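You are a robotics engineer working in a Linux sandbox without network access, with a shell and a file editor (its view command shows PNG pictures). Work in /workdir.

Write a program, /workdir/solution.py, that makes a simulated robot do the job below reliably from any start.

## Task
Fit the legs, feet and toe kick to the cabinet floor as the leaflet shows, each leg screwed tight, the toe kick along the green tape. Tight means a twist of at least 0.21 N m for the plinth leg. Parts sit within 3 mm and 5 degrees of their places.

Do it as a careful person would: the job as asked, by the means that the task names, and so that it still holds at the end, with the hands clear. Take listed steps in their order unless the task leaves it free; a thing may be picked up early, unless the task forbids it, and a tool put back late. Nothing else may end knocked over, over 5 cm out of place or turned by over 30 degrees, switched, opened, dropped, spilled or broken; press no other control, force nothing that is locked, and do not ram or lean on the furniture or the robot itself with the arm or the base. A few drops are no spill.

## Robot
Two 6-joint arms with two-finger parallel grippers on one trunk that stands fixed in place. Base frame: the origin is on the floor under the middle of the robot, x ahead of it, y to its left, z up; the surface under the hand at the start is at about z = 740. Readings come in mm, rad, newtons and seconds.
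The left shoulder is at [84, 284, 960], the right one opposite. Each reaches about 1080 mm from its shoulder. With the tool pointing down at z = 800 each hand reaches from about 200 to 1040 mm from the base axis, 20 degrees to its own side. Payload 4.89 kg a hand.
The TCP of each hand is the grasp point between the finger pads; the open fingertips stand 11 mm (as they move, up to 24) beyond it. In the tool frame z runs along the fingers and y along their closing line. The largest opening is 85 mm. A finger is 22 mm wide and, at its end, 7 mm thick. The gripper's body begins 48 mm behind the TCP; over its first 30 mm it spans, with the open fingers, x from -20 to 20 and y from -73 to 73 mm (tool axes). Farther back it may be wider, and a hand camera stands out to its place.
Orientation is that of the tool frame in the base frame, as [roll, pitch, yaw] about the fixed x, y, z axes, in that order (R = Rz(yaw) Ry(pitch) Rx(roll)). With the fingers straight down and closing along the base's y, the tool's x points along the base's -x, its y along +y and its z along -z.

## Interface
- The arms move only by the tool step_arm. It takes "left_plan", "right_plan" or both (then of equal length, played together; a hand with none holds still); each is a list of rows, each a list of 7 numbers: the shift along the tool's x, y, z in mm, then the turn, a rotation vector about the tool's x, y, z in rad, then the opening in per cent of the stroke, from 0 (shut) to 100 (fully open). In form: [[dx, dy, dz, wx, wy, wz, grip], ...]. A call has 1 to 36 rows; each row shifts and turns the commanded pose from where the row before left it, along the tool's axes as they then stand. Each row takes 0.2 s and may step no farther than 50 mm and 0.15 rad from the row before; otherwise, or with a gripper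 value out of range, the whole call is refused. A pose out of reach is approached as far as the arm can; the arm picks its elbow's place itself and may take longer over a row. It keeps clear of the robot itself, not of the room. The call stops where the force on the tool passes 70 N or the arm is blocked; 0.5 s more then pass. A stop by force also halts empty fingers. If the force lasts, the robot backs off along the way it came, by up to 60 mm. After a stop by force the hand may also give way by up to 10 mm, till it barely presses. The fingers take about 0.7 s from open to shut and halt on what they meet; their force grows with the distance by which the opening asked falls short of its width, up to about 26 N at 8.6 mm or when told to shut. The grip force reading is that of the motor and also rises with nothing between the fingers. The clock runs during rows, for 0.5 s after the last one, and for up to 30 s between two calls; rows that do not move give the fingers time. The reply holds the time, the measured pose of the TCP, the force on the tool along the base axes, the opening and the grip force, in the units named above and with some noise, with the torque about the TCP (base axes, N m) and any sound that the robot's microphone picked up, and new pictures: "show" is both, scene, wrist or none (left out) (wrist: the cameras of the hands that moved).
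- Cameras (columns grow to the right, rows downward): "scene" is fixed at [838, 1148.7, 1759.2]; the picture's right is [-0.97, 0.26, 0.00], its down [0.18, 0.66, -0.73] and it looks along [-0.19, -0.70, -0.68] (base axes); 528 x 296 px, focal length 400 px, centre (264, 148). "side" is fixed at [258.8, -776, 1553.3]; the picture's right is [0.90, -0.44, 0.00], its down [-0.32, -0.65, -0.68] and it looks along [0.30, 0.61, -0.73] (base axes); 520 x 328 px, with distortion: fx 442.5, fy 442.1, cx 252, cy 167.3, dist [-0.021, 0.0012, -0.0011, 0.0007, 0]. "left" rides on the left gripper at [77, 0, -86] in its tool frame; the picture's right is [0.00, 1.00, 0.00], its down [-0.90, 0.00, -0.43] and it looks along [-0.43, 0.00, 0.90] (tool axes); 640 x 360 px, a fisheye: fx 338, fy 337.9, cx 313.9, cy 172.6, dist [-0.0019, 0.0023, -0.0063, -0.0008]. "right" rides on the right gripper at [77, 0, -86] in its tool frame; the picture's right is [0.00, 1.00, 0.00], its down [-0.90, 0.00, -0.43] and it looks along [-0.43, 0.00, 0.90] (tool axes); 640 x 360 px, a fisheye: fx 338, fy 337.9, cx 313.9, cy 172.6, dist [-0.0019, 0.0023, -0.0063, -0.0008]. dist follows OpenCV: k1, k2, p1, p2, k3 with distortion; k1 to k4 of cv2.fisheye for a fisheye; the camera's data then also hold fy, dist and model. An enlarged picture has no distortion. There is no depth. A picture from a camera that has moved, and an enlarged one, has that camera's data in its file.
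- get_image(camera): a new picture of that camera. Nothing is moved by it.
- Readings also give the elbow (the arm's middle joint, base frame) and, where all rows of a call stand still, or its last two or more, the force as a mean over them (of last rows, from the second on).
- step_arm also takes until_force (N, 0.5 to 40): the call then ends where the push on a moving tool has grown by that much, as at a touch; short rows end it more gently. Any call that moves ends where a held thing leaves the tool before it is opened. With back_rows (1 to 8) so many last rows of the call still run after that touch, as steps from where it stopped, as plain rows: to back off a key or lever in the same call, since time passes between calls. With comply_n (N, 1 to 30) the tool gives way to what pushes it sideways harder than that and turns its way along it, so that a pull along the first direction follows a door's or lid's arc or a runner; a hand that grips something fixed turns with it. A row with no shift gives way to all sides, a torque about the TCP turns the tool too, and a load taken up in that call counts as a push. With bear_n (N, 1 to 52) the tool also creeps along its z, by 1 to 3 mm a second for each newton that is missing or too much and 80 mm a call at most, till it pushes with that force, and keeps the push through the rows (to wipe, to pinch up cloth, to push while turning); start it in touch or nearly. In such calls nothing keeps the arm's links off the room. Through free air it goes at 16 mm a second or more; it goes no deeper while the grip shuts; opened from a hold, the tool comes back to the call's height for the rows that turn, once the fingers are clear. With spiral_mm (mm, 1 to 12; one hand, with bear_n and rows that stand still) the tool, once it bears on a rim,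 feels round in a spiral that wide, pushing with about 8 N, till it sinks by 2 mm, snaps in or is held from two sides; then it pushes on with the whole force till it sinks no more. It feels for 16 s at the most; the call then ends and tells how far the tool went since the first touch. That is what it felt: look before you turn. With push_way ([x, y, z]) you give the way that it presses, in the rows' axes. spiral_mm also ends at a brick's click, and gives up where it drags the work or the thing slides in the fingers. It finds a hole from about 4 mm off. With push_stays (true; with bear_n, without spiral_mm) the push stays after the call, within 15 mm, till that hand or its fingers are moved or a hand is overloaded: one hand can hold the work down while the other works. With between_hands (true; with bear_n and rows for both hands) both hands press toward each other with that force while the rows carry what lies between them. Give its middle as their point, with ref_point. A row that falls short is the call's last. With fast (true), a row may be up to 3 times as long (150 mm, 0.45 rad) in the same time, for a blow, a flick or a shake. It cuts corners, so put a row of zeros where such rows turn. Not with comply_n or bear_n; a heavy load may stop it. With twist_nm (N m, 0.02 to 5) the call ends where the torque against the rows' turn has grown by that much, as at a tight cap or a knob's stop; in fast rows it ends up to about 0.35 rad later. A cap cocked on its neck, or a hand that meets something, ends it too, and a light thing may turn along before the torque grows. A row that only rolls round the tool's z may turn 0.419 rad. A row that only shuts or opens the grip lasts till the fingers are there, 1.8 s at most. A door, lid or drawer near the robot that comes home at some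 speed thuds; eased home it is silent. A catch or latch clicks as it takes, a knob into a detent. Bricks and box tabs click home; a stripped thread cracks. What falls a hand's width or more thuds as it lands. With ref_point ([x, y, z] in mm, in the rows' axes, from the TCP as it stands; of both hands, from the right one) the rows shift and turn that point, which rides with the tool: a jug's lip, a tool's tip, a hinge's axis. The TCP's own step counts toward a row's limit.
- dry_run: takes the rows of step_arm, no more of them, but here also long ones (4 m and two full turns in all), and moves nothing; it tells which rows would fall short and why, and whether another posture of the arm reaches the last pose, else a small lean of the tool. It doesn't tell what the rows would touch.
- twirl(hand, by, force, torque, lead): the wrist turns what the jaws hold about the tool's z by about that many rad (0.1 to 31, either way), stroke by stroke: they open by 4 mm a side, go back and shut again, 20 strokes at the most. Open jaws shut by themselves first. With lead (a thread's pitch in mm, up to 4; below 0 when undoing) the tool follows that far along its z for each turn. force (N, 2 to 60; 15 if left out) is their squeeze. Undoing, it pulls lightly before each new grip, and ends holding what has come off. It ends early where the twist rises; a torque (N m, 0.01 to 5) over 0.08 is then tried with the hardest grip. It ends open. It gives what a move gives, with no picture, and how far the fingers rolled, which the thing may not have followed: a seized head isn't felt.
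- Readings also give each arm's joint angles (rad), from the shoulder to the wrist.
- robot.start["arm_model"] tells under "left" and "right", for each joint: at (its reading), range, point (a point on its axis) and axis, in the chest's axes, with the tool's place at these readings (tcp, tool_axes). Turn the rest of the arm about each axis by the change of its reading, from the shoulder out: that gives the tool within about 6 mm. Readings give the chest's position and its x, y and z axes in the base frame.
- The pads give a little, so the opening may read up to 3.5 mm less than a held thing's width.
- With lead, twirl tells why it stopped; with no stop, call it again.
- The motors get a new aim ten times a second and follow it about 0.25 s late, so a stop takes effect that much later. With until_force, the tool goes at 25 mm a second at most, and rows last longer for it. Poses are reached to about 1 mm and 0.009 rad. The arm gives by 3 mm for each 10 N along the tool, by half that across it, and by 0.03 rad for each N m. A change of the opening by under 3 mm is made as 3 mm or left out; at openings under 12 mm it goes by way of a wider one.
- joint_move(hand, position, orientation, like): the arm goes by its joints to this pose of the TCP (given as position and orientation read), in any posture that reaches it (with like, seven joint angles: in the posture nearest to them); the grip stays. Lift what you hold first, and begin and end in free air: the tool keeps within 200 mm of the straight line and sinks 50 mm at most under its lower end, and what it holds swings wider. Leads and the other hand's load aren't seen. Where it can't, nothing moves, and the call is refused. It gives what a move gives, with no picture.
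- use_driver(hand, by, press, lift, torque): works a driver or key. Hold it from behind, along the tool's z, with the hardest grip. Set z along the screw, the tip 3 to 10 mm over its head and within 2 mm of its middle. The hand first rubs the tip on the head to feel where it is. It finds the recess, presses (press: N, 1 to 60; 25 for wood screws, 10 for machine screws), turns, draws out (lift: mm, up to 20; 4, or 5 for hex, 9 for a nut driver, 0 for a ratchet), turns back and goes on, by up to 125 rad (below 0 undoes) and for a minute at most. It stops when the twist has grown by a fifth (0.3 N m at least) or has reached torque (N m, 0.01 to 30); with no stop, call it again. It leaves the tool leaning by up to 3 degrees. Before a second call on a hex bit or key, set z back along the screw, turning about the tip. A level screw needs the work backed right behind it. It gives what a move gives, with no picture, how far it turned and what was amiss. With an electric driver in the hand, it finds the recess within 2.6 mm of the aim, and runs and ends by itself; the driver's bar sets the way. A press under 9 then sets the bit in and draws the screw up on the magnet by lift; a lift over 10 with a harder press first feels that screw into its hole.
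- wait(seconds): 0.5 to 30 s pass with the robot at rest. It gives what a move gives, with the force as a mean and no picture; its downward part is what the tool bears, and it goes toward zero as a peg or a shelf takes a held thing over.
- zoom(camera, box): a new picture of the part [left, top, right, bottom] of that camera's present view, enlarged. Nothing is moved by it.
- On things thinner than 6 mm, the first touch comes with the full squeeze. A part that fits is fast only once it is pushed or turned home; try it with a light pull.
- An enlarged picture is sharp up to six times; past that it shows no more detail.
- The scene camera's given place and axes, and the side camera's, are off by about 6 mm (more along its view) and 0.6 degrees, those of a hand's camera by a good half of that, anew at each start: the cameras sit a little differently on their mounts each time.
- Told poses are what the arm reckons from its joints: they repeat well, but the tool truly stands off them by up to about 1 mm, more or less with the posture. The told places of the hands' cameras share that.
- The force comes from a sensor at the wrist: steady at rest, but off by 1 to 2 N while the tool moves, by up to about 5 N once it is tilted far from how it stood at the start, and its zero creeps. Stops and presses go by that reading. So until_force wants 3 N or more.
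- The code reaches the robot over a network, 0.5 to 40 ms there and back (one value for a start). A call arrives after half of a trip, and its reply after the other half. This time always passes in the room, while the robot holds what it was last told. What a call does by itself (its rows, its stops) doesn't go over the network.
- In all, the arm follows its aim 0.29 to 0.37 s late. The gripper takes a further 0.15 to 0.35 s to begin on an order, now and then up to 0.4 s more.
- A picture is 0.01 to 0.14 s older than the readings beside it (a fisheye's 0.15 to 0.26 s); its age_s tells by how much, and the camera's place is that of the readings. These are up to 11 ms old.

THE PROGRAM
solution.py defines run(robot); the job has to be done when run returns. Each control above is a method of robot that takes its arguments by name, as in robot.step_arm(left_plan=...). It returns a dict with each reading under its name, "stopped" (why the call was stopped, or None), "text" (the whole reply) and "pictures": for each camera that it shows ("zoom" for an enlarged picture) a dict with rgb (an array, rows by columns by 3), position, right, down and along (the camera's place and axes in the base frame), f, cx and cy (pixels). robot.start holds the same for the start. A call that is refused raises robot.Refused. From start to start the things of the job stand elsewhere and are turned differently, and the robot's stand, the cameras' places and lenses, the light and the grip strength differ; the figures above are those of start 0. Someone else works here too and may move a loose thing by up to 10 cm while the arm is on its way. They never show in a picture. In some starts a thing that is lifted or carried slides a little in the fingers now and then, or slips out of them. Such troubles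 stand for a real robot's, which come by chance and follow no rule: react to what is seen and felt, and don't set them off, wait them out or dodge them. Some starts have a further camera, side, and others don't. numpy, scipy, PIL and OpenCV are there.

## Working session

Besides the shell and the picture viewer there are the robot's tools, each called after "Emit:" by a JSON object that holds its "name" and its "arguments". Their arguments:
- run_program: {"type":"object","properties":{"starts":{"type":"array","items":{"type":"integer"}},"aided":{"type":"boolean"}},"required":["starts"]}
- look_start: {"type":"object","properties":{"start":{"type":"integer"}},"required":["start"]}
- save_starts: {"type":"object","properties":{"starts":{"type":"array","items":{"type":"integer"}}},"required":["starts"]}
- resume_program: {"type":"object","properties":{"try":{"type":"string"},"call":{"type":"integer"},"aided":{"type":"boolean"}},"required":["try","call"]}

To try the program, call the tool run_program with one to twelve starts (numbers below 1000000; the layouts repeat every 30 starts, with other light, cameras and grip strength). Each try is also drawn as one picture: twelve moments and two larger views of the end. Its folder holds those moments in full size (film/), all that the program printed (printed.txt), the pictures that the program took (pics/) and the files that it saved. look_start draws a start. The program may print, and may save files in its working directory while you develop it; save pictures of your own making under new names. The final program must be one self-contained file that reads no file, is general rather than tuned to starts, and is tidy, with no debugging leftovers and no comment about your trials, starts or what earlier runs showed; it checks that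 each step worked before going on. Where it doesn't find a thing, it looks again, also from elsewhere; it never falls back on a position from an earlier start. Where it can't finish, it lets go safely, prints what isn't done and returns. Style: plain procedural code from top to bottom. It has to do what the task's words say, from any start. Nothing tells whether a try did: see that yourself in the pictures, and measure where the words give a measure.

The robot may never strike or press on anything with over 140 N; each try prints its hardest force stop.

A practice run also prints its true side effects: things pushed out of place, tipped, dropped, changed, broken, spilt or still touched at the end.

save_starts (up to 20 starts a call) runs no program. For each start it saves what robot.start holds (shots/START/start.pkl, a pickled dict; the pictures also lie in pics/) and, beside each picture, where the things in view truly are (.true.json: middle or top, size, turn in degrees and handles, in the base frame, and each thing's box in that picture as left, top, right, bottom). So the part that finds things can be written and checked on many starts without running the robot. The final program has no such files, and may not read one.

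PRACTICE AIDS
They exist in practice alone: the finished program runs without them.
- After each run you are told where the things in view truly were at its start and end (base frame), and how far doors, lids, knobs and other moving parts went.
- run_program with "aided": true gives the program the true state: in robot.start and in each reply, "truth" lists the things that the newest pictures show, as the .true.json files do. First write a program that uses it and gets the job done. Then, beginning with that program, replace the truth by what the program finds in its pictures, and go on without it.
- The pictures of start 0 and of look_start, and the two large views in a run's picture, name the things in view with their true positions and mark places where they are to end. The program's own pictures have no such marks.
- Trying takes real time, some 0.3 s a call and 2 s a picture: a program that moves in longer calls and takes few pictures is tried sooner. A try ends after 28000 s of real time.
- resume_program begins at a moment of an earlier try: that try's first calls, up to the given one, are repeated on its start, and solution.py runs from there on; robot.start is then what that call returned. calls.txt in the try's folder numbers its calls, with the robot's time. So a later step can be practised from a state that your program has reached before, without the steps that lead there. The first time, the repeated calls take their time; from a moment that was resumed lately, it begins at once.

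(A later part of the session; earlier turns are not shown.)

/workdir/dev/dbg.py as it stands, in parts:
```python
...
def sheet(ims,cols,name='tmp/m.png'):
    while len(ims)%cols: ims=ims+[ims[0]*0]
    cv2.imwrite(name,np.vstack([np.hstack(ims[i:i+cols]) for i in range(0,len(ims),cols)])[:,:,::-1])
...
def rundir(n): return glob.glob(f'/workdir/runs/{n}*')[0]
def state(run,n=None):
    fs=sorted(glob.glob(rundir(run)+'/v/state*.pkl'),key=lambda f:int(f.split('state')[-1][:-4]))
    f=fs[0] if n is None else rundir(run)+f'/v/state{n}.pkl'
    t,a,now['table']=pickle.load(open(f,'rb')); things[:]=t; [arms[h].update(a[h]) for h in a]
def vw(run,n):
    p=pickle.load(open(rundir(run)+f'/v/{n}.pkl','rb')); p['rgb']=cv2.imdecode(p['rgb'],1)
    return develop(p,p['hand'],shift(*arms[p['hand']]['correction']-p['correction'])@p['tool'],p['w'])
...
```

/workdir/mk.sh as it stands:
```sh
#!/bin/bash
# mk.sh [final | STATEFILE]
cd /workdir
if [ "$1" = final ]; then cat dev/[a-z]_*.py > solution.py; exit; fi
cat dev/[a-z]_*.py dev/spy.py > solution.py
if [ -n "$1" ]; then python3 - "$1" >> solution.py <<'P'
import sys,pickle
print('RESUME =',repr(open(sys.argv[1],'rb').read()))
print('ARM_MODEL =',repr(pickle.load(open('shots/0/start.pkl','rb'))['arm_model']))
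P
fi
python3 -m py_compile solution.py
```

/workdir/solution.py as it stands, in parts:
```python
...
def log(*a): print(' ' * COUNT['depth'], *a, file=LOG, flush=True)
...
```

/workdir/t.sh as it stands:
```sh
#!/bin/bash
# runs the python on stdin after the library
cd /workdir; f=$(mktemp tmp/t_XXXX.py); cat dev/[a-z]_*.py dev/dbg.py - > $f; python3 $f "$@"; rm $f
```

Emit:
{"name": "run_program", "arguments": {"starts": [126,129,132,134,135,136,137], "aided": true}}

```text
start 126: the program ran to its end; ended at 407 s after 156 calls; force stops 0; side effects: none; picture: runs/021_start126/film.png
truly, at the start (base frame, mm): leg socket middle [401.0, 236.0, 753.0], turned -141.0 degrees; glide foot middle [451.0, -110.0, 757.0], turned 76.0 degrees; leg socket middle [521.0, 434.0, 753.0], turned 102.0 degrees; glide foot middle [827.0, -216.0, 757.0], turned -114.0 degrees; leg socket middle [571.0, 242.0, 753.0], turned 118.0 degrees; glide foot middle [467.0, -224.0, 757.0], turned 2.0 degrees; leg socket middle [599.0, 400.0, 753.0], turned -103.0 degrees; glide foot middle [482.0, -330.0, 757.0], turned -1.0 degrees; toe kick hanger middle [564.0, -313.0, 748.0], turned 57.0 degrees; toe kick hanger middle [566.0, -556.0, 748.0], turned 137.0 degrees; toe kick board middle [640.0, -461.0, 794.0], turned 180.0 degrees; plinth leg middle [704.0, 178.0, 756.0], turned -165.0 degrees; plinth leg middle [742.0, 113.0, 756.0], turned 79.0 degrees; plinth leg middle [696.0, 395.0, 756.0], turned -169.0 degrees; plinth leg middle [667.0, 505.0, 756.0], turned 60.0 degrees; cabinet leg leaflet middle [917.0, 98.0, 873.0], turned -99.0 degrees
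truly, at the end (base frame, mm): leg socket middle [401.0, 236.0, 753.0], turned -141.0 degrees; glide foot middle [451.0, -110.0, 757.0], turned 76.0 degrees; leg socket middle [521.0, 434.0, 753.0], turned 102.0 degrees; glide foot middle [827.0, -216.0, 757.0], turned -114.0 degrees; leg socket middle [571.0, 242.0, 753.0], turned 118.0 degrees; glide foot middle [467.0, -224.0, 757.0], turned 2.0 degrees; leg socket middle [599.0, 400.0, 753.0], turned -103.0 degrees; glide foot middle [482.0, -330.0, 757.0], turned -1.0 degrees; toe kick hanger middle [564.0, -313.0, 748.0], turned 57.0 degrees; toe kick hanger middle [566.0, -556.0, 748.0], turned 137.0 degrees; toe kick board middle [670.0, -131.0, 769.0], turned -122.0 degrees; plinth leg middle [704.0, 178.0, 756.0], turned -165.0 degrees; plinth leg middle [474.0, 324.0, 783.0], turned -80.0 degrees; plinth leg middle [696.0, 395.0, 756.0], turned -169.0 degrees; plinth leg middle [667.0, 505.0, 756.0], turned 60.0 degrees
test drop of board
[{'name': 'toe kick board', 'centre': [670.0, -131.0, 769.0], 'size': [360.0, 31.0, 100.0], 'yaw': -122.0, 'tilt': 81, 'foot_top_z': [729.0, 808.0]}]
Not fitted: 4 x socket, 4 x leg, 2 x hanger, 1 x board, 4 x foot
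real 565 cpu 89 MB 394

start 129: the program ran to its end; ended at 423 s after 177 calls; force stops 0; side effects: none; picture: runs/021_start129/film.png
truly, at the start (base frame, mm): leg socket middle [645.0, 304.0, 753.0], turned -111.0 degrees; glide foot middle [362.0, -253.0, 757.0], turned 162.0 degrees; leg socket middle [382.0, 200.0, 753.0], turned 80.0 degrees; glide foot middle [738.0, -328.0, 757.0], turned -177.0 degrees; leg socket middle [494.0, 155.0, 753.0], turned -4.0 degrees; glide foot middle [838.0, -395.0, 757.0], turned -151.0 degrees; leg socket middle [787.0, 0.0, 753.0], turned -120.0 degrees; glide foot middle [741.0, -540.0, 757.0], turned 146.0 degrees; toe kick hanger middle [444.0, -395.0, 748.0], turned 67.0 degrees; toe kick hanger middle [533.0, -458.0, 748.0], turned 80.0 degrees; toe kick board middle [573.0, -652.0, 790.0], turned 178.0 degrees; plinth leg middle [387.0, -18.0, 756.0], turned 172.0 degrees; plinth leg middle [729.0, 88.0, 756.0], turned -172.0 degrees; plinth leg middle [778.0, -95.0, 756.0], turned 30.0 degrees; plinth leg middle [654.0, 72.0, 783.0], turned 28.0 degrees
truly, at the end (base frame, mm): leg socket middle [645.0, 304.0, 753.0], turned -111.0 degrees; glide foot middle [362.0, -253.0, 757.0], turned 162.0 degrees; leg socket middle [382.0, 200.0, 753.0], turned 80.0 degrees; glide foot middle [475.0, -549.0, 757.0], turned -52.0 degrees; leg socket middle [494.0, 155.0, 753.0], turned -4.0 degrees; glide foot middle [838.0, -395.0, 757.0], turned -151.0 degrees; leg socket middle [787.0, 0.0, 753.0], turned -120.0 degrees; glide foot middle [741.0, -540.0, 757.0], turned 146.0 degrees; toe kick hanger middle [444.0, -395.0, 748.0], turned 67.0 degrees; toe kick hanger middle [533.0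, -458.0, 748.0], turned 80.0 degrees; toe kick board middle [757.0, -237.0, 785.0], turned -112.0 degrees; plinth leg middle [387.0, -18.0, 756.0], turned 172.0 degrees; plinth leg middle [524.0, 276.0, 783.0], turned -34.0 degrees; plinth leg middle [803.0, -103.0, 755.0], turned -43.0 degrees; plinth leg middle [654.0, 72.0, 783.0], turned 28.0 degrees
test drop of board
[{'name': 'toe kick board', 'centre': [757.0, -237.0, 785.0], 'size': [360.0, 31.0, 100.0], 'yaw': -112.0, 'tilt': 90, 'foot_top_z': [766.0, 803.0]}]
Not fitted: 4 x socket, 4 x leg, 2 x hanger, 1 x board, 4 x foot
real 572 cpu 86 MB 395

start 132: the program ran to its end; ended at 387 s after 164 calls; force stops 0; side effects: none; picture: runs/021_start132/film.png
truly, at the start (base frame, mm): leg socket middle [620.0, 179.0, 753.0], turned 161.0 degrees; glide foot middle [857.0, -614.0, 757.0], turned 101.0 degrees; leg socket middle [663.0, 386.0, 753.0], turned -117.0 degrees; glide foot middle [901.0, -155.0, 757.0], turned -81.0 degrees; leg socket middle [939.0, 88.0, 753.0], turned -132.0 degrees; glide foot middle [593.0, -201.0, 757.0], turned -35.0 degrees; leg socket middle [869.0, 449.0, 753.0], turned 45.0 degrees; glide foot middle [819.0, -274.0, 757.0], turned -3.0 degrees; toe kick hanger middle [1002.0, -350.0, 748.0], turned -143.0 degrees; toe kick hanger middle [638.0, -337.0, 748.0], turned 117.0 degrees; toe kick board middle [790.0, -511.0, 794.0], turned 180.0 degrees; plinth leg middle [691.0, 278.0, 756.0], turned -53.0 degrees; plinth leg middle [720.0, 206.0, 756.0], turned 47.0 degrees; plinth leg middle [514.0, 221.0, 756.0], turned -115.0 degrees; plinth leg middle [532.0, 340.0, 756.0], turned 22.0 degrees
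truly, at the end (base frame, mm): leg socket middle [620.0, 179.0, 753.0], turned 161.0 degrees; glide foot middle [857.0, -614.0, 757.0], turned 101.0 degrees; leg socket middle [663.0, 386.0, 753.0], turned -117.0 degrees; glide foot middle [676.0, -425.0, 757.0], turned 142.0 degrees; leg socket middle [939.0, 88.0, 753.0], turned -132.0 degrees; glide foot middle [593.0, -201.0, 757.0], turned -35.0 degrees; leg socket middle [869.0, 449.0, 753.0], turned 45.0 degrees; glide foot middle [526.0, 75.0, 757.0], turned 170.0 degrees; toe kick hanger middle [1002.0, -350.0, 748.0], turned -143.0 degrees; toe kick hanger middle [638.0, -337.0, 748.0], turned 117.0 degrees; toe kick board middle [789.0, -199.0, 772.0], turned -153.0 degrees; plinth leg middle [691.0, 278.0, 756.0], turned -53.0 degrees; plinth leg middle [720.0, 206.0, 756.0], turned 47.0 degrees; plinth leg middle [514.0, 221.0, 756.0], turned -115.0 degrees; plinth leg middle [532.0, 340.0, 756.0], turned 22.0 degrees
test drop of board
[{'name': 'toe kick board', 'centre': [789.0, -199.0, 772.0], 'size': [360.0, 31.0, 100.0], 'yaw': -153.0, 'tilt': 89, 'foot_top_z': [752.0, 792.0]}]
Not fitted: 4 x socket, 4 x leg, 2 x hanger, 1 x board, 4 x foot
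real 536 cpu 80 MB 395

start 134: the program ran to its end; ended at 402 s after 165 calls; force stops 0; side effects: none; picture: runs/021_start134/film.png
truly, at the start (base frame, mm): leg socket middle [393.0, 204.0, 753.0], turned -49.0 degrees; glide foot middle [753.0, -56.0, 757.0], turned 146.0 degrees; leg socket middle [531.0, 399.0, 753.0], turned -89.0 degrees; glide foot middle [662.0, -475.0, 761.0], turned 29.0 degrees; leg socket middle [413.0, 351.0, 753.0], turned -146.0 degrees; glide foot middle [800.0, -447.0, 757.0], turned 41.0 degrees; leg socket middle [683.0, 474.0, 753.0], turned -131.0 degrees; glide foot middle [740.0, -208.0, 757.0], turned -157.0 degrees; toe kick hanger middle [352.0, -337.0, 748.0], turned -95.0 degrees; toe kick hanger middle [328.0, -164.0, 748.0], turned 79.0 degrees; toe kick board middle [686.0, -587.0, 790.0], turned -15.0 degrees; plinth leg middle [621.0, 337.0, 756.0], turned -124.0 degrees; plinth leg middle [753.0, 115.0, 756.0], turned 58.0 degrees; plinth leg middle [692.0, 188.0, 756.0], turned -4.0 degrees; plinth leg middle [830.0, 406.0, 756.0], turned 171.0 degrees
truly, at the end (base frame, mm): leg socket middle [393.0, 204.0, 753.0], turned -49.0 degrees; glide foot middle [753.0, -56.0, 757.0], turned 146.0 degrees; leg socket middle [531.0, 399.0, 753.0], turned -89.0 degrees; glide foot middle [662.0, -475.0, 761.0], turned 29.0 degrees; leg socket middle [413.0, 351.0, 753.0], turned -146.0 degrees; glide foot middle [800.0, -447.0, 757.0], turned 41.0 degrees; leg socket middle [683.0, 474.0, 753.0], turned -131.0 degrees; glide foot middle [475.0, -424.0, 757.0], turned 142.0 degrees; toe kick hanger middle [352.0, -337.0, 748.0], turned -95.0 degrees; toe kick hanger middle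 [328.0, -164.0, 748.0], turned 79.0 degrees; toe kick board middle [690.0, -564.0, 790.0], turned -2.0 degrees; plinth leg middle [621.0, 337.0, 756.0], turned -124.0 degrees; plinth leg middle [525.0, -325.0, 783.0], turned 142.0 degrees; plinth leg middle [692.0, 188.0, 756.0], turned -4.0 degrees; plinth leg middle [830.0, 406.0, 756.0], turned 171.0 degrees
test drop of board
[{'name': 'toe kick board', 'centre': [690.0, -564.0, 790.0], 'size': [360.0, 31.0, 100.0], 'yaw': -2.0, 'tilt': 0, 'foot_top_z': [740.0, 840.0]}]
Not fitted: 4 x socket, 4 x leg, 2 x hanger, 1 x board, 4 x foot
real 591 cpu 102 MB 396

start 135: the program ran to its end; ended at 429 s after 174 calls; force stops 0; side effects: none; picture: runs/021_start135/film.png
truly, at the start (base frame, mm): leg socket middle [363.0, 65.0, 753.0], turned 154.0 degrees; glide foot middle [470.0, -434.0, 757.0], turned -166.0 degrees; leg socket middle [691.0, 345.0, 753.0], turned -158.0 degrees; glide foot middle [768.0, -265.0, 757.0], turned -174.0 degrees; leg socket middle [879.0, 182.0, 753.0], turned 90.0 degrees; glide foot middle [905.0, -483.0, 757.0], turned 3.0 degrees; leg socket middle [552.0, 190.0, 753.0], turned -58.0 degrees; glide foot middle [737.0, -163.0, 757.0], turned 175.0 degrees; toe kick hanger middle [562.0, -431.0, 748.0], turned 67.0 degrees; toe kick hanger middle [504.0, -670.0, 748.0], turned -116.0 degrees; toe kick board middle [640.0, -561.0, 794.0], turned 180.0 degrees; plinth leg middle [381.0, 242.0, 756.0], turned 15.0 degrees; plinth leg middle [579.0, 348.0, 756.0], turned -177.0 degrees; plinth leg middle [749.0, -62.0, 756.0], turned -115.0 degrees; plinth leg middle [835.0, 368.0, 756.0], turned -149.0 degrees
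truly, at the end (base frame, mm): leg socket middle [363.0, 65.0, 753.0], turned 154.0 degrees; glide foot middle [470.0, -434.0, 757.0], turned -166.0 degrees; leg socket middle [691.0, 345.0, 753.0], turned -158.0 degrees; glide foot middle [768.0, -265.0, 757.0], turned -174.0 degrees; leg socket middle [879.0, 182.0, 753.0], turned 90.0 degrees; glide foot middle [905.0, -483.0, 757.0], turned 3.0 degrees; leg socket middle [552.0, 190.0, 753.0], turned -58.0 degrees; glide foot middle [776.0, -174.0, 757.0], turned 95.0 degrees; toe kick hanger middle [562.0, -431.0, 748.0], turned 67.0 degrees; toe kick hanger middle [504.0, -670.0, 748.0], turned -116.0 degrees; toe kick board middle [640.0, -561.0, 794.0], turned 180.0 degrees; plinth leg middle [381.0, 242.0, 756.0], turned 15.0 degrees; plinth leg middle [579.0, 348.0, 756.0], turned -177.0 degrees; plinth leg middle [451.0, 149.0, 783.0], turned 83.0 degrees; plinth leg middle [835.0, 368.0, 756.0], turned -149.0 degrees
test drop of board
[{'name': 'toe kick board', 'centre': [640.0, -561.0, 794.0], 'size': [360.0, 31.0, 100.0], 'yaw': 180.0, 'tilt': 0, 'foot_top_z': [744.0, 844.0]}]
Not fitted: 4 x socket, 4 x leg, 2 x hanger, 1 x board, 4 x foot
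real 571 cpu 88 MB 396

start 136: the program ran to its end; ended at 330 s after 131 calls; force stops 0; side effects: none; picture: runs/021_start136/film.png
truly, at the start (base frame, mm): leg socket middle [479.0, 357.0, 753.0], turned 69.0 degrees; glide foot middle [939.0, -348.0, 757.0], turned -59.0 degrees; leg socket middle [782.0, 457.0, 753.0], turned -41.0 degrees; glide foot middle [456.0, -225.0, 757.0], turned 37.0 degrees; leg socket middle [760.0, 22.0, 753.0], turned 108.0 degrees; glide foot middle [842.0, -351.0, 757.0], turned -106.0 degrees; leg socket middle [416.0, 226.0, 753.0], turned 80.0 degrees; glide foot middle [770.0, -140.0, 757.0], turned 168.0 degrees; toe kick hanger middle [587.0, -346.0, 748.0], turned -44.0 degrees; toe kick hanger middle [418.0, -351.0, 748.0], turned 107.0 degrees; toe kick board middle [680.0, -565.0, 790.0], turned -176.0 degrees; plinth leg middle [904.0, 264.0, 756.0], turned 75.0 degrees; plinth leg middle [640.0, 437.0, 756.0], turned 64.0 degrees; plinth leg middle [794.0, 190.0, 756.0], turned -6.0 degrees; plinth leg middle [493.0, 443.0, 756.0], turned 124.0 degrees
truly, at the end (base frame, mm): leg socket middle [479.0, 357.0, 753.0], turned 69.0 degrees; glide foot middle [939.0, -348.0, 757.0], turned -59.0 degrees; leg socket middle [782.0, 457.0, 753.0], turned -41.0 degrees; glide foot middle [456.0, -225.0, 757.0], turned 37.0 degrees; leg socket middle [760.0, 22.0, 753.0], turned 108.0 degrees; glide foot middle [842.0, -351.0, 757.0], turned -106.0 degrees; leg socket middle [416.0, 226.0, 753.0], turned 80.0 degrees; glide foot middle [777.0, -99.0, 757.0], turned 81.0 degrees; toe kick hanger middle [580.0, -282.0, 748.0], turned 56.0 degrees; toe kick hanger middle [418.0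, -351.0, 748.0], turned 107.0 degrees; toe kick board middle [650.0, -288.0, 763.0], turned -140.0 degrees; plinth leg middle [904.0, 264.0, 756.0], turned 75.0 degrees; plinth leg middle [640.0, 437.0, 756.0], turned 64.0 degrees; plinth leg middle [794.0, 190.0, 756.0], turned -6.0 degrees; plinth leg middle [493.0, 443.0, 756.0], turned 124.0 degrees
test drop of board
[{'name': 'toe kick board', 'centre': [650.0, -288.0, 763.0], 'size': [360.0, 31.0, 100.0], 'yaw': -140.0, 'tilt': 90, 'foot_top_z': [748.0, 779.0]}]
Not fitted: 4 x socket, 4 x leg, 2 x hanger, 1 x board, 4 x foot
real 507 cpu 90 MB 393

start 137: the program ran to its end; ended at 356 s after 150 calls; force stops 0; side effects: none; picture: runs/021_start137/film.png
truly, at the start (base frame, mm): leg socket middle [620.0, 168.0, 753.0], turned 147.0 degrees; glide foot middle [556.0, -284.0, 757.0], turned -69.0 degrees; leg socket middle [705.0, 247.0, 753.0], turned 90.0 degrees; glide foot middle [760.0, -430.0, 763.0], turned -90.0 degrees; leg socket middle [605.0, 368.0, 753.0], turned -67.0 degrees; glide foot middle [626.0, -610.0, 757.0], turned -29.0 degrees; leg socket middle [816.0, 400.0, 753.0], turned -176.0 degrees; glide foot middle [836.0, -194.0, 757.0], turned -151.0 degrees; toe kick hanger middle [667.0, -354.0, 748.0], turned 120.0 degrees; toe kick hanger middle [668.0, -444.0, 748.0], turned 102.0 degrees; toe kick board middle [740.0, -511.0, 794.0], turned 180.0 degrees; plinth leg middle [888.0, -91.0, 756.0], turned 37.0 degrees; plinth leg middle [980.0, 302.0, 756.0], turned 146.0 degrees; plinth leg middle [899.0, 64.0, 756.0], turned 12.0 degrees; plinth leg middle [929.0, 180.0, 756.0], turned -89.0 degrees
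truly, at the end (base frame, mm): leg socket middle [620.0, 168.0, 753.0], turned 147.0 degrees; glide foot middle [521.0, -234.0, 757.0], turned -121.0 degrees; leg socket middle [705.0, 247.0, 753.0], turned 90.0 degrees; glide foot middle [760.0, -430.0, 763.0], turned -90.0 degrees; leg socket middle [605.0, 368.0, 753.0], turned -67.0 degrees; glide foot middle [626.0, -610.0, 757.0], turned -29.0 degrees; leg socket middle [816.0, 400.0, 753.0], turned -176.0 degrees; glide foot middle [597.0, -437.0, 757.0], turned 129.0 degrees; toe kick hanger middle [667.0, -354.0, 748.0], turned 120.0 degrees; toe kick hanger middle [667.0, -444.0, 748.0], turned 102.0 degrees; toe kick board middle [676.0, -281.0, 765.0], turned -166.0 degrees; plinth leg middle [888.0, -91.0, 756.0], turned 37.0 degrees; plinth leg middle [980.0, 302.0, 756.0], turned 146.0 degrees; plinth leg middle [899.0, 64.0, 756.0], turned 12.0 degrees; plinth leg middle [929.0, 180.0, 756.0], turned -89.0 degrees
test drop of board
[{'name': 'toe kick board', 'centre': [676.0, -281.0, 765.0], 'size': [360.0, 31.0, 100.0], 'yaw': -166.0, 'tilt': 89, 'foot_top_z': [736.0, 794.0]}]
Not fitted: 4 x socket, 4 x leg, 2 x hanger, 1 x board, 4 x foot
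real 503 cpu 83 MB 394
```

```bash
cd /workdir; export OMP_NUM_THREADS=1; grep -h DROP runs/021*/log.txt; ./t.sh <<'E'
ims=[]
for s in (126,129,132,136,137,134):
    run=f'021_start{s}'; state(run)
    n=len(glob.glob(rundir(run)+'/v/[0-9]*.pkl'))-1
    v=vw(run,n); ims.append(cv2.resize((v['image']**2*190).clip(0,255).astype(np.uint8),(500,500)))
sheet(ims,3)
E
```

```text
   DROP board 10 20 [ 686.2 -156.2  904.7  180.     0.  -116. ]
   DROP board 15 24 [ 682.9 -223.2  904.6 -180.     0.2 -106. ]
   DROP board 9 20 [ 831.4 -237.4  904.6 -179.9    0.  -122.1]
   DROP board 2 45 [ 688.9 -549.6  903.8  179.9   -0.1   -0.1]
   DROP board 0 20 [ 639.3 -569.5  904.5  180.     0.1 -179.8]
   DROP board 8 24 [ 692.6 -340.9  904.  -179.9   -0.1 -139. ]
   DROP board 5 20 [ 763.3 -363.   904.6  179.8    0.2 -147.7]
```

View /workdir/tmp/m.png

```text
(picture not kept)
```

```bash
cd /workdir; ./mk.sh; cat >> solution.py <<'E'
DROPS = dict(socket=0.5, leg=0.5, hanger=0.9, foot=0.5, most=2)
_print = print
def print(*a, **k):
    if 'file' in k or not str(a[0]).startswith('Setback'): _print(*a, **k)
    else: log(*a)
E
cat > sum.sh <<'E'
#!/bin/bash
# sum.sh RUNGLOB : put_downs, spirals and setbacks
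for r in /workdir/runs/$1*; do echo -n "$(basename $r): "; awk '/put_down /&&!/TROUBLE/{printf " %s", substr($2,1,1)} /spiral_mm/{printf "*"} /search_table/&&!/TROUBLE/{printf " SEARCH"} /wait/{printf "~"} /Setback: test drop/{printf "D";next} /Setback: a .* was not where/{printf "?";next} /Setback.*left the tool/{printf "S";next} /Setback/{sub(/ *Setback: /,"");printf " [%s]", substr($0,1,70)} /Traceback/{printf " CRASH"}' $r/log.txt; echo; done
E
chmod +x sum.sh
```

```text
(no output)
```

Emit:
{"name": "run_program", "arguments": {"starts": [138,139,140,141,142,143,144,145], "aided": true}}

```text
start 138: the program ran to its end; ended at 3150 s after 1249 calls; force stops 0; side effects: cl leg2 on the floor; picture: runs/022_start138/film.png
truly, at the start (base frame, mm): leg socket middle [480.0, 248.0, 753.0], turned -5.0 degrees; glide foot middle [777.0, -117.0, 757.0], turned -136.0 degrees; leg socket middle [328.0, 251.0, 753.0], turned 24.0 degrees; glide foot middle [440.0, -198.0, 757.0], turned -55.0 degrees; leg socket middle [582.0, 168.0, 753.0], turned 27.0 degrees; glide foot middle [741.0, -252.0, 757.0], turned -174.0 degrees; leg socket middle [639.0, 424.0, 753.0], turned -87.0 degrees; glide foot middle [812.0, -447.0, 757.0], turned -59.0 degrees; toe kick hanger middle [579.0, -396.0, 748.0], turned 5.0 degrees; toe kick hanger middle [473.0, -360.0, 748.0], turned -106.0 degrees; toe kick board middle [640.0, -511.0, 794.0], turned 180.0 degrees; plinth leg middle [871.0, 267.0, 756.0], turned 22.0 degrees; plinth leg middle [755.0, 96.0, 756.0], turned 58.0 degrees; plinth leg middle [491.0, 152.0, 756.0], turned 174.0 degrees; plinth leg middle [586.0, 287.0, 756.0], turned 110.0 degrees
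truly, at the end (base frame, mm): leg socket middle [652.0, -205.0, 771.0], turned -90.0 degrees; glide foot middle [777.0, -117.0, 757.0], turned -136.0 degrees; leg socket middle [528.0, -205.0, 771.0], turned 90.0 degrees; glide foot middle [440.0, -198.0, 757.0], turned -55.0 degrees; leg socket middle [528.0, 45.0, 771.0], turned 90.0 degrees; glide foot middle [741.0, -252.0, 757.0], turned -174.0 degrees; leg socket middle [652.0, 45.0, 771.0], turned -90.0 degrees; glide foot middle [812.0, -447.0, 757.0], turned -59.0 degrees; toe kick hanger middle [579.0, -396.0, 748.0], turned 5.0 degrees; toe kick hanger middle [473.0, -360.0, 748.0], turned -106.0 degrees; toe kick board middle [640.0, -511.0, 794.0], turned 180.0 degrees; plinth leg middle [528.0, 45.0, 806.0], turned -108.0 degrees; plinth leg middle [757.0, 1168.0, 16.0], turned -149.0 degrees; plinth leg middle [652.0, -205.0, 806.0], turned 87.0 degrees; plinth leg middle [652.0, 45.0, 806.0], turned 89.0 degrees
Not fitted: 1 x leg, 2 x hanger, 1 x board, 4 x foot
real 3373 cpu 388 MB 394

start 139: the program ran to its end; ended at 2871 s after 956 calls; force stops 0; side effects: none; picture: runs/022_start139/film.png
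truly, at the start (base frame, mm): leg socket middle [585.0, 232.0, 753.0], turned -112.0 degrees; glide foot middle [729.0, -186.0, 757.0], turned 45.0 degrees; leg socket middle [771.0, 66.0, 753.0], turned 49.0 degrees; glide foot middle [517.0, -293.0, 757.0], turned 76.0 degrees; leg socket middle [358.0, 262.0, 753.0], turned -65.0 degrees; glide foot middle [631.0, -283.0, 757.0], turned 91.0 degrees; leg socket middle [854.0, 363.0, 753.0], turned -162.0 degrees; glide foot middle [490.0, -432.0, 757.0], turned 165.0 degrees; toe kick hanger middle [855.0, -427.0, 748.0], turned -5.0 degrees; toe kick hanger middle [598.0, -643.0, 748.0], turned -126.0 degrees; toe kick board middle [640.0, -511.0, 794.0], turned 180.0 degrees; plinth leg middle [369.0, -70.0, 756.0], turned 121.0 degrees; plinth leg middle [862.0, 262.0, 756.0], turned 32.0 degrees; plinth leg middle [910.0, 119.0, 756.0], turned 136.0 degrees; plinth leg middle [644.0, 406.0, 756.0], turned 152.0 degrees; cabinet leg leaflet middle [931.0, -153.0, 873.0], turned -89.0 degrees
truly, at the end (base frame, mm): leg socket middle [652.0, -205.0, 771.0], turned -90.0 degrees; glide foot middle [510.0, 269.0, 757.0], turned 40.0 degrees; leg socket middle [528.0, -205.0, 771.0], turned 89.0 degrees; glide foot middle [517.0, -293.0, 757.0], turned 76.0 degrees; leg socket middle [528.0, 45.0, 771.0], turned 90.0 degrees; glide foot middle [625.0, 176.0, 757.0], turned -54.0 degrees; leg socket middle [652.0, 44.0, 771.0], turned 89.0 degrees; glide foot middle [490.0, -432.0, 757.0], turned 165.0 degrees; toe kick hanger middle [480.0, 226.0, 748.0], turned 87.0 degrees; toe kick hanger middle [662.0, 40.0, 793.0], turned -115.0 degrees; toe kick board middle [640.0, -511.0, 794.0], turned 180.0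 degrees; plinth leg middle [652.0, -205.0, 806.0], turned 94.0 degrees; plinth leg middle [528.0, -205.0, 806.0], turned 85.0 degrees; plinth leg middle [652.0, 45.0, 806.0], turned 120.0 degrees; plinth leg middle [528.0, 45.0, 806.0], turned -59.0 degrees
Not fitted: 2 x hanger, 1 x board, 4 x foot
real 3482 cpu 308 MB 394

start 140: the program ran to its end; ended at 702 s after 278 calls; force stops 0; side effects: none; picture: runs/022_start140/film.png
truly, at the start (base frame, mm): leg socket middle [550.0, 532.0, 753.0], turned -135.0 degrees; glide foot middle [543.0, -55.0, 757.0], turned -111.0 degrees; leg socket middle [448.0, 392.0, 753.0], turned 174.0 degrees; glide foot middle [954.0, -253.0, 757.0], turned -135.0 degrees; leg socket middle [705.0, 320.0, 753.0], turned -87.0 degrees; glide foot middle [884.0, 60.0, 757.0], turned 15.0 degrees; leg socket middle [678.0, 454.0, 753.0], turned -27.0 degrees; glide foot middle [665.0, -218.0, 757.0], turned -169.0 degrees; toe kick hanger middle [875.0, -78.0, 748.0], turned 12.0 degrees; toe kick hanger middle [466.0, -203.0, 748.0], turned -42.0 degrees; toe kick board middle [687.0, -423.0, 790.0], turned 154.0 degrees; plinth leg middle [497.0, 306.0, 756.0], turned -94.0 degrees; plinth leg middle [616.0, 344.0, 756.0], turned 34.0 degrees; plinth leg middle [880.0, 239.0, 756.0], turned -159.0 degrees; plinth leg middle [792.0, 540.0, 756.0], turned -159.0 degrees
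truly, at the end (base frame, mm): 
Not fitted: 1 x socket, 4 x leg, 2 x hanger, 1 x board, 4 x foot
real 860 cpu 132 MB 394

start 141: the program ran to its end; ended at 2486 s after 826 calls; force stops 0; side effects: none; picture: runs/022_start141/film.png
truly, at the start (base frame, mm): leg socket middle [450.0, 393.0, 753.0], turned 140.0 degrees; glide foot middle [548.0, -72.0, 757.0], turned -45.0 degrees; leg socket middle [1022.0, 293.0, 753.0], turned -110.0 degrees; glide foot middle [896.0, -259.0, 758.0], turned 163.0 degrees; leg socket middle [686.0, 308.0, 753.0], turned 176.0 degrees; glide foot middle [920.0, -436.0, 757.0], turned 92.0 degrees; leg socket middle [884.0, 164.0, 753.0], turned -156.0 degrees; glide foot middle [546.0, -285.0, 757.0], turned 118.0 degrees; toe kick hanger middle [875.0, -107.0, 748.0], turned -139.0 degrees; toe kick hanger middle [642.0, -303.0, 748.0], turned 144.0 degrees; toe kick board middle [670.0, -515.0, 790.0], turned -171.0 degrees; plinth leg middle [887.0, 50.0, 756.0], turned -89.0 degrees; plinth leg middle [771.0, 194.0, 756.0], turned -178.0 degrees; plinth leg middle [616.0, 184.0, 756.0], turned -12.0 degrees; plinth leg middle [665.0, 434.0, 756.0], turned 109.0 degrees
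truly, at the end (base frame, mm): leg socket middle [628.0, 95.0, 771.0], turned 90.0 degrees; glide foot middle [628.0, -155.0, 846.0], turned -8.0 degrees; leg socket middle [628.0, -155.0, 771.0], turned 90.0 degrees; glide foot middle [628.0, 95.0, 846.0], turned 126.0 degrees; leg socket middle [752.0, -155.0, 771.0], turned -90.0 degrees; glide foot middle [753.0, -155.0, 846.0], turned 179.0 degrees; leg socket middle [752.0, 95.0, 771.0], turned -90.0 degrees; glide foot middle [752.0, 95.0, 846.0], turned -19.0 degrees; toe kick hanger middle [763.0, 95.0, 793.0], turned -90.0 degrees; toe kick hanger middle [764.0, -155.0, 793.0], turned -89.0 degrees; toe kick board middle [797.0, -30.0, 808.0], turned -90.0 degrees; plinth leg middle [752.0, -155.0, 806.0], turned -57.0 degrees; plinth leg middle [628.0, 95.0, 806.0], turned 12.0 degrees; plinth leg middle [752.0, 95.0, 806.0], turned 169.0 degrees; plinth leg middle [628.0, -155.0, 806.0], turned 92.0 degrees
All parts are fitted, and the legs are tight.
real 2734 cpu 220 MB 559

start 142: the program ran to its end; ended at 3374 s after 1183 calls; force stops 0; side effects: none; picture: runs/022_start142/film.png
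truly, at the start (base frame, mm): leg socket middle [513.0, 337.0, 753.0], turned 88.0 degrees; glide foot middle [740.0, -128.0, 757.0], turned -8.0 degrees; leg socket middle [534.0, 470.0, 753.0], turned 89.0 degrees; glide foot middle [559.0, -252.0, 757.0], turned 109.0 degrees; leg socket middle [952.0, 347.0, 753.0], turned -121.0 degrees; glide foot middle [369.0, -144.0, 757.0], turned 18.0 degrees; leg socket middle [583.0, 610.0, 753.0], turned 178.0 degrees; glide foot middle [754.0, 47.0, 757.0], turned -29.0 degrees; toe kick hanger middle [767.0, -65.0, 748.0], turned -97.0 degrees; toe kick hanger middle [530.0, -177.0, 748.0], turned -81.0 degrees; toe kick board middle [695.0, -449.0, 790.0], turned 12.0 degrees; plinth leg middle [405.0, 241.0, 756.0], turned -118.0 degrees; plinth leg middle [786.0, 277.0, 756.0], turned 1.0 degrees; plinth leg middle [775.0, 171.0, 756.0], turned 162.0 degrees; plinth leg middle [615.0, 466.0, 756.0], turned 58.0 degrees; cabinet leg leaflet middle [954.0, 54.0, 873.0], turned -93.0 degrees
truly, at the end (base frame, mm): leg socket middle [528.0, -55.0, 771.0], turned 89.0 degrees; glide foot middle [740.0, -128.0, 757.0], turned -8.0 degrees; leg socket middle [652.0, 195.0, 771.0], turned 90.0 degrees; glide foot middle [559.0, -252.0, 757.0], turned 109.0 degrees; leg socket middle [652.0, -55.0, 771.0], turned -90.0 degrees; glide foot middle [369.0, -144.0, 757.0], turned 18.0 degrees; leg socket middle [528.0, 195.0, 771.0], turned -90.0 degrees; glide foot middle [754.0, 47.0, 757.0], turned -29.0 degrees; toe kick hanger middle [662.0, 192.0, 793.0], turned -107.0 degrees; toe kick hanger middle [663.0, -56.0, 793.0], turned -90.0 degrees; toe kick board middle [695.0, -449.0, 790.0], turned 12.0 degrees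; plinth leg middle [652.0, 195.0, 806.0], turned -166.0 degrees; plinth leg middle [528.0, -55.0, 806.0], turned -113.0 degrees; plinth leg middle [528.0, 195.0, 806.0], turned -137.0 degrees; plinth leg middle [652.0, -55.0, 806.0], turned 87.0 degrees
Not fitted: 1 x hanger, 1 x board, 4 x foot
real 3971 cpu 782 MB 393

start 143: the program ran to its end; ended at 2618 s after 907 calls; force stops 0; side effects: none; picture: runs/022_start143/film.png
truly, at the start (base frame, mm): leg socket middle [633.0, 391.0, 753.0], turned 100.0 degrees; glide foot middle [625.0, -423.0, 757.0], turned -97.0 degrees; leg socket middle [601.0, 213.0, 753.0], turned -161.0 degrees; glide foot middle [774.0, -289.0, 757.0], turned -158.0 degrees; leg socket middle [481.0, 133.0, 753.0], turned 76.0 degrees; glide foot middle [935.0, -338.0, 757.0], turned -42.0 degrees; leg socket middle [973.0, 296.0, 753.0], turned -170.0 degrees; glide foot middle [440.0, -439.0, 757.0], turned -129.0 degrees; toe kick hanger middle [377.0, -281.0, 748.0], turned 77.0 degrees; toe kick hanger middle [818.0, -145.0, 748.0], turned -20.0 degrees; toe kick board middle [690.0, -511.0, 794.0], turned 180.0 degrees; plinth leg middle [448.0, 17.0, 756.0], turned -23.0 degrees; plinth leg middle [402.0, 321.0, 756.0], turned -18.0 degrees; plinth leg middle [758.0, 124.0, 756.0], turned -25.0 degrees; plinth leg middle [807.0, 406.0, 756.0], turned 86.0 degrees
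truly, at the end (base frame, mm): leg socket middle [578.0, 45.0, 771.0], turned 89.0 degrees; glide foot middle [702.0, 45.0, 846.0], turned 124.0 degrees; leg socket middle [702.0, 45.0, 771.0], turned -89.0 degrees; glide foot middle [702.0, -205.0, 846.0], turned 69.0 degrees; leg socket middle [578.0, -206.0, 771.0], turned 90.0 degrees; glide foot middle [578.0, 45.0, 846.0], turned -172.0 degrees; leg socket middle [702.0, -206.0, 771.0], turned 90.0 degrees; glide foot middle [578.0, -205.0, 846.0], turned 124.0 degrees; toe kick hanger middle [712.0, -205.0, 793.0], turned -88.0 degrees; toe kick hanger middle [713.0, 45.0, 793.0], turned -89.0 degrees; toe kick board middle [746.0, -79.0, 808.0], turned -90.0 degrees; plinth leg middle [578.0, -205.0, 806.0], turned 55.0 degrees; plinth leg middle [578.0, 45.0, 806.0], turned -133.0 degrees; plinth leg middle [702.0, 45.0, 806.0], turned 97.0 degrees; plinth leg middle [702.0, -205.0, 806.0], turned 88.0 degrees
All parts are fitted, and the legs are tight.
real 2901 cpu 225 MB 393

start 144: the program ran to its end; ended at 3483 s after 1272 calls; force stops 0; side effects: none; picture: runs/022_start144/film.png
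truly, at the start (base frame, mm): leg socket middle [456.0, 66.0, 753.0], turned 6.0 degrees; glide foot middle [660.0, -337.0, 757.0], turned 110.0 degrees; leg socket middle [618.0, 262.0, 753.0], turned -171.0 degrees; glide foot middle [947.0, -419.0, 757.0], turned -99.0 degrees; leg socket middle [879.0, 77.0, 753.0], turned 60.0 degrees; glide foot middle [899.0, -233.0, 757.0], turned -106.0 degrees; leg socket middle [773.0, 177.0, 753.0], turned 177.0 degrees; glide foot middle [906.0, -100.0, 757.0], turned 27.0 degrees; toe kick hanger middle [467.0, -194.0, 748.0], turned 92.0 degrees; toe kick hanger middle [681.0, -581.0, 748.0], turned -113.0 degrees; toe kick board middle [653.0, -424.0, 790.0], turned -178.0 degrees; plinth leg middle [755.0, 467.0, 756.0], turned -1.0 degrees; plinth leg middle [778.0, 403.0, 756.0], turned -19.0 degrees; plinth leg middle [615.0, 378.0, 756.0], turned 53.0 degrees; plinth leg middle [911.0, 395.0, 756.0], turned 72.0 degrees
truly, at the end (base frame, mm): leg socket middle [752.0, 94.0, 771.0], turned 90.0 degrees; glide foot middle [660.0, -337.0, 757.0], turned 110.0 degrees; leg socket middle [628.0, -155.0, 771.0], turned -90.0 degrees; glide foot middle [947.0, -419.0, 757.0], turned -99.0 degrees; leg socket middle [762.0, 85.0, 798.0], turned 69.0 degrees; glide foot middle [899.0, -233.0, 757.0], turned -106.0 degrees; leg socket middle [629.0, 95.0, 771.0], turned 90.0 degrees; glide foot middle [906.0, -100.0, 757.0], turned 27.0 degrees; toe kick hanger middle [467.0, -194.0, 748.0], turned 92.0 degrees; toe kick hanger middle [681.0, -581.0, 748.0], turned -113.0 degrees; toe kick board middle [653.0, -424.0, 790.0], turned -178.0 degrees; plinth leg middle [755.0, 467.0, 756.0], turned -1.0 degrees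; plinth leg middle [778.0, 403.0, 756.0], turned -19.0 degrees; plinth leg middle [615.0, 378.0, 756.0], turned 53.0 degrees; plinth leg middle [911.0, 395.0, 756.0], turned 72.0 degrees
Not fitted: 1 x socket, 4 x leg, 2 x hanger, 1 x board, 4 x foot
real 4029 cpu 1012 MB 394

start 145: the program ran to its end; ended at 1940 s after 681 calls; force stops 0; side effects: none; picture: runs/022_start145/film.png
truly, at the start (base frame, mm): leg socket middle [651.0, 358.0, 753.0], turned 54.0 degrees; glide foot middle [843.0, -100.0, 757.0], turned -109.0 degrees; leg socket middle [955.0, 312.0, 753.0], turned -81.0 degrees; glide foot middle [649.0, -201.0, 757.0], turned -63.0 degrees; leg socket middle [892.0, 519.0, 753.0], turned -152.0 degrees; glide foot middle [513.0, -237.0, 757.0], turned -115.0 degrees; leg socket middle [705.0, 475.0, 753.0], turned 164.0 degrees; glide foot middle [749.0, -177.0, 757.0], turned 174.0 degrees; toe kick hanger middle [605.0, -484.0, 748.0], turned -70.0 degrees; toe kick hanger middle [674.0, -281.0, 748.0], turned 76.0 degrees; toe kick board middle [740.0, -411.0, 794.0], turned 180.0 degrees; plinth leg middle [522.0, 208.0, 755.0], turned -112.0 degrees; plinth leg middle [621.0, 492.0, 756.0], turned -102.0 degrees; plinth leg middle [788.0, 238.0, 756.0], turned -101.0 degrees; plinth leg middle [870.0, 390.0, 783.0], turned -90.0 degrees; cabinet leg leaflet middle [1021.0, 25.0, 873.0], turned -81.0 degrees
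truly, at the end (base frame, mm): leg socket middle [752.0, -105.0, 771.0], turned 90.0 degrees; glide foot middle [843.0, -100.0, 757.0], turned -109.0 degrees; leg socket middle [628.0, 144.0, 771.0], turned -90.0 degrees; glide foot middle [616.0, -196.0, 757.0], turned -62.0 degrees; leg socket middle [628.0, -105.0, 771.0], turned -90.0 degrees; glide foot middle [513.0, -238.0, 757.0], turned -111.0 degrees; leg socket middle [752.0, 145.0, 771.0], turned 90.0 degrees; glide foot middle [678.0, -240.0, 757.0], turned -77.0 degrees; toe kick hanger middle [763.0, 145.0, 793.0], turned -90.0 degrees; toe kick hanger middle [619.0, 319.0, 748.0], turned -60.0 degrees; toe kick board middle [740.0, -411.0, 794.0], turned 180.0 degrees; plinth leg middle [628.0, 145.0, 806.0], turned -124.0 degrees; plinth leg middle [752.0, 145.0, 806.0], turned 83.0 degrees; plinth leg middle [628.0, -105.0, 806.0], turned 70.0 degrees; plinth leg middle [752.0, -105.0, 806.0], turned 36.0 degrees
The hands could not be parked: the right arm falls short of its aim.
Not fitted: 1 x hanger, 1 x board, 4 x foot
real 2203 cpu 186 MB 394
```

```bash
cd /workdir; ./sum.sh 022
```

```text
022_start138:  s sD sD s?? s s l lD l lD? SEARCH? l SEARCH [a leg is missing.] SEARCH [a leg is missing.] SEARCH [a leg is missing.] SEARCH [a leg is missing.] SEARCH [a leg is missing.] SEARCH [a leg is missing.] SEARCH [a leg is missing.] SEARCH [a leg is missing.] SEARCH [a leg is missing.] SEARCH [a leg is missing.] SEARCH [a leg is missing.] SEARCH [a leg is missing.] SEARCH [a leg is missing.] SEARCH [a leg is missing.] SEARCH [a leg is missing.] SEARCH [a leg is missing.]
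022_start139:  fD sD s sD s?? s s s lD l l l lD??S l? l fD hDS? [the fingers have missed the hanger.] hD h SEARCH? h [the left arm falls short of its aim.] h~ SEARCH? h*** [the hanger does not go down.] h*** [the hanger does not go down.] h*** [the hanger does not go down.]S
022_start140:  sD sD s s?? [there is no room to take hold of the socket.] s [there is no room to take hold of the socket.] [there is no room to take hold of the socket.] [there is no room to take hold of the socket.] [there is no room to take hold of the socket.] [there is no room to take hold of the socket.] [there is no room to take hold of the socket.] [there is no room to take hold of the socket.] [there is no room to take hold of the socket.] [there is no room to take hold of the socket.] [there is no room to take hold of the socket.] [there is no room to take hold of the socket.] [there is no room to take hold of the socket.] [there is no room to take hold of the socket.] [there is no room to take hold of the socket.] [there is no room to take hold of the socket.] [there is no room to take hold of the socket.] [there is no room to take hold of the socket.] [there is no room to take hold of the socket.] [there is no room to take hold of the socket.]
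022_start141:  sD sD s s?? [the socket has been moved.] s s? s lD lD l l l?? l l hD hD?? h~ h h b f f f f
022_start142:  sD s s s? s lD l lD l?? l l h hD hD SEARCH? h~ SEARCH? [there is no room to take hold of the hanger.] SEARCH? h SEARCH [a hanger is missing.] SEARCH [a hanger is missing.] SEARCH [a hanger is missing.] SEARCH [a hanger is missing.] SEARCH [a hanger is missing.] SEARCH [a hanger is missing.] SEARCH [a hanger is missing.] SEARCH [a hanger is missing.] SEARCH [a hanger is missing.] SEARCH [a hanger is missing.] SEARCH [a hanger is missing.] SEARCH [a hanger is missing.]
022_start143:  sD sD s s?? s s lD l lD l?? l l hD h? hD? h* h? f b f f fD f? fD? f [the right arm falls short of its aim.] f~? f
022_start144:  s s sD sD? SEARCH? s SEARCH [a socket is missing.] SEARCH [a socket is missing.] SEARCH [a socket is missing.] SEARCH [a socket is missing.] SEARCH [a socket is missing.] SEARCH [a socket is missing.] [the fingers have missed the socket.] [the socket has been moved.] [the socket has been moved.] [the socket has been moved.] SEARCH? SEARCH [a socket is missing.] SEARCH [a socket is missing.] [the socket has been moved.] [the socket has been moved.] SEARCH? SEARCH [a socket is missing.] SEARCH [a socket is missing.] SEARCH [a socket is missing.] SEARCH [a socket is missing.]
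022_start145:  fD s sD sD s?? s s l l l lD SEARCH? l hD hD?? h [the fingers have missed the hanger.]? hS h~ [the right arm falls short of its aim.] [the right arm falls short of its aim.] [the right arm falls short of its aim.] [the right arm falls short of its aim.] [the right arm falls short of its aim.] [the right arm falls short of its aim.] [the right arm falls short of its aim.] [the right arm falls short of its aim.] [the right arm falls short of its aim.] [the right arm falls short of its aim.]
```

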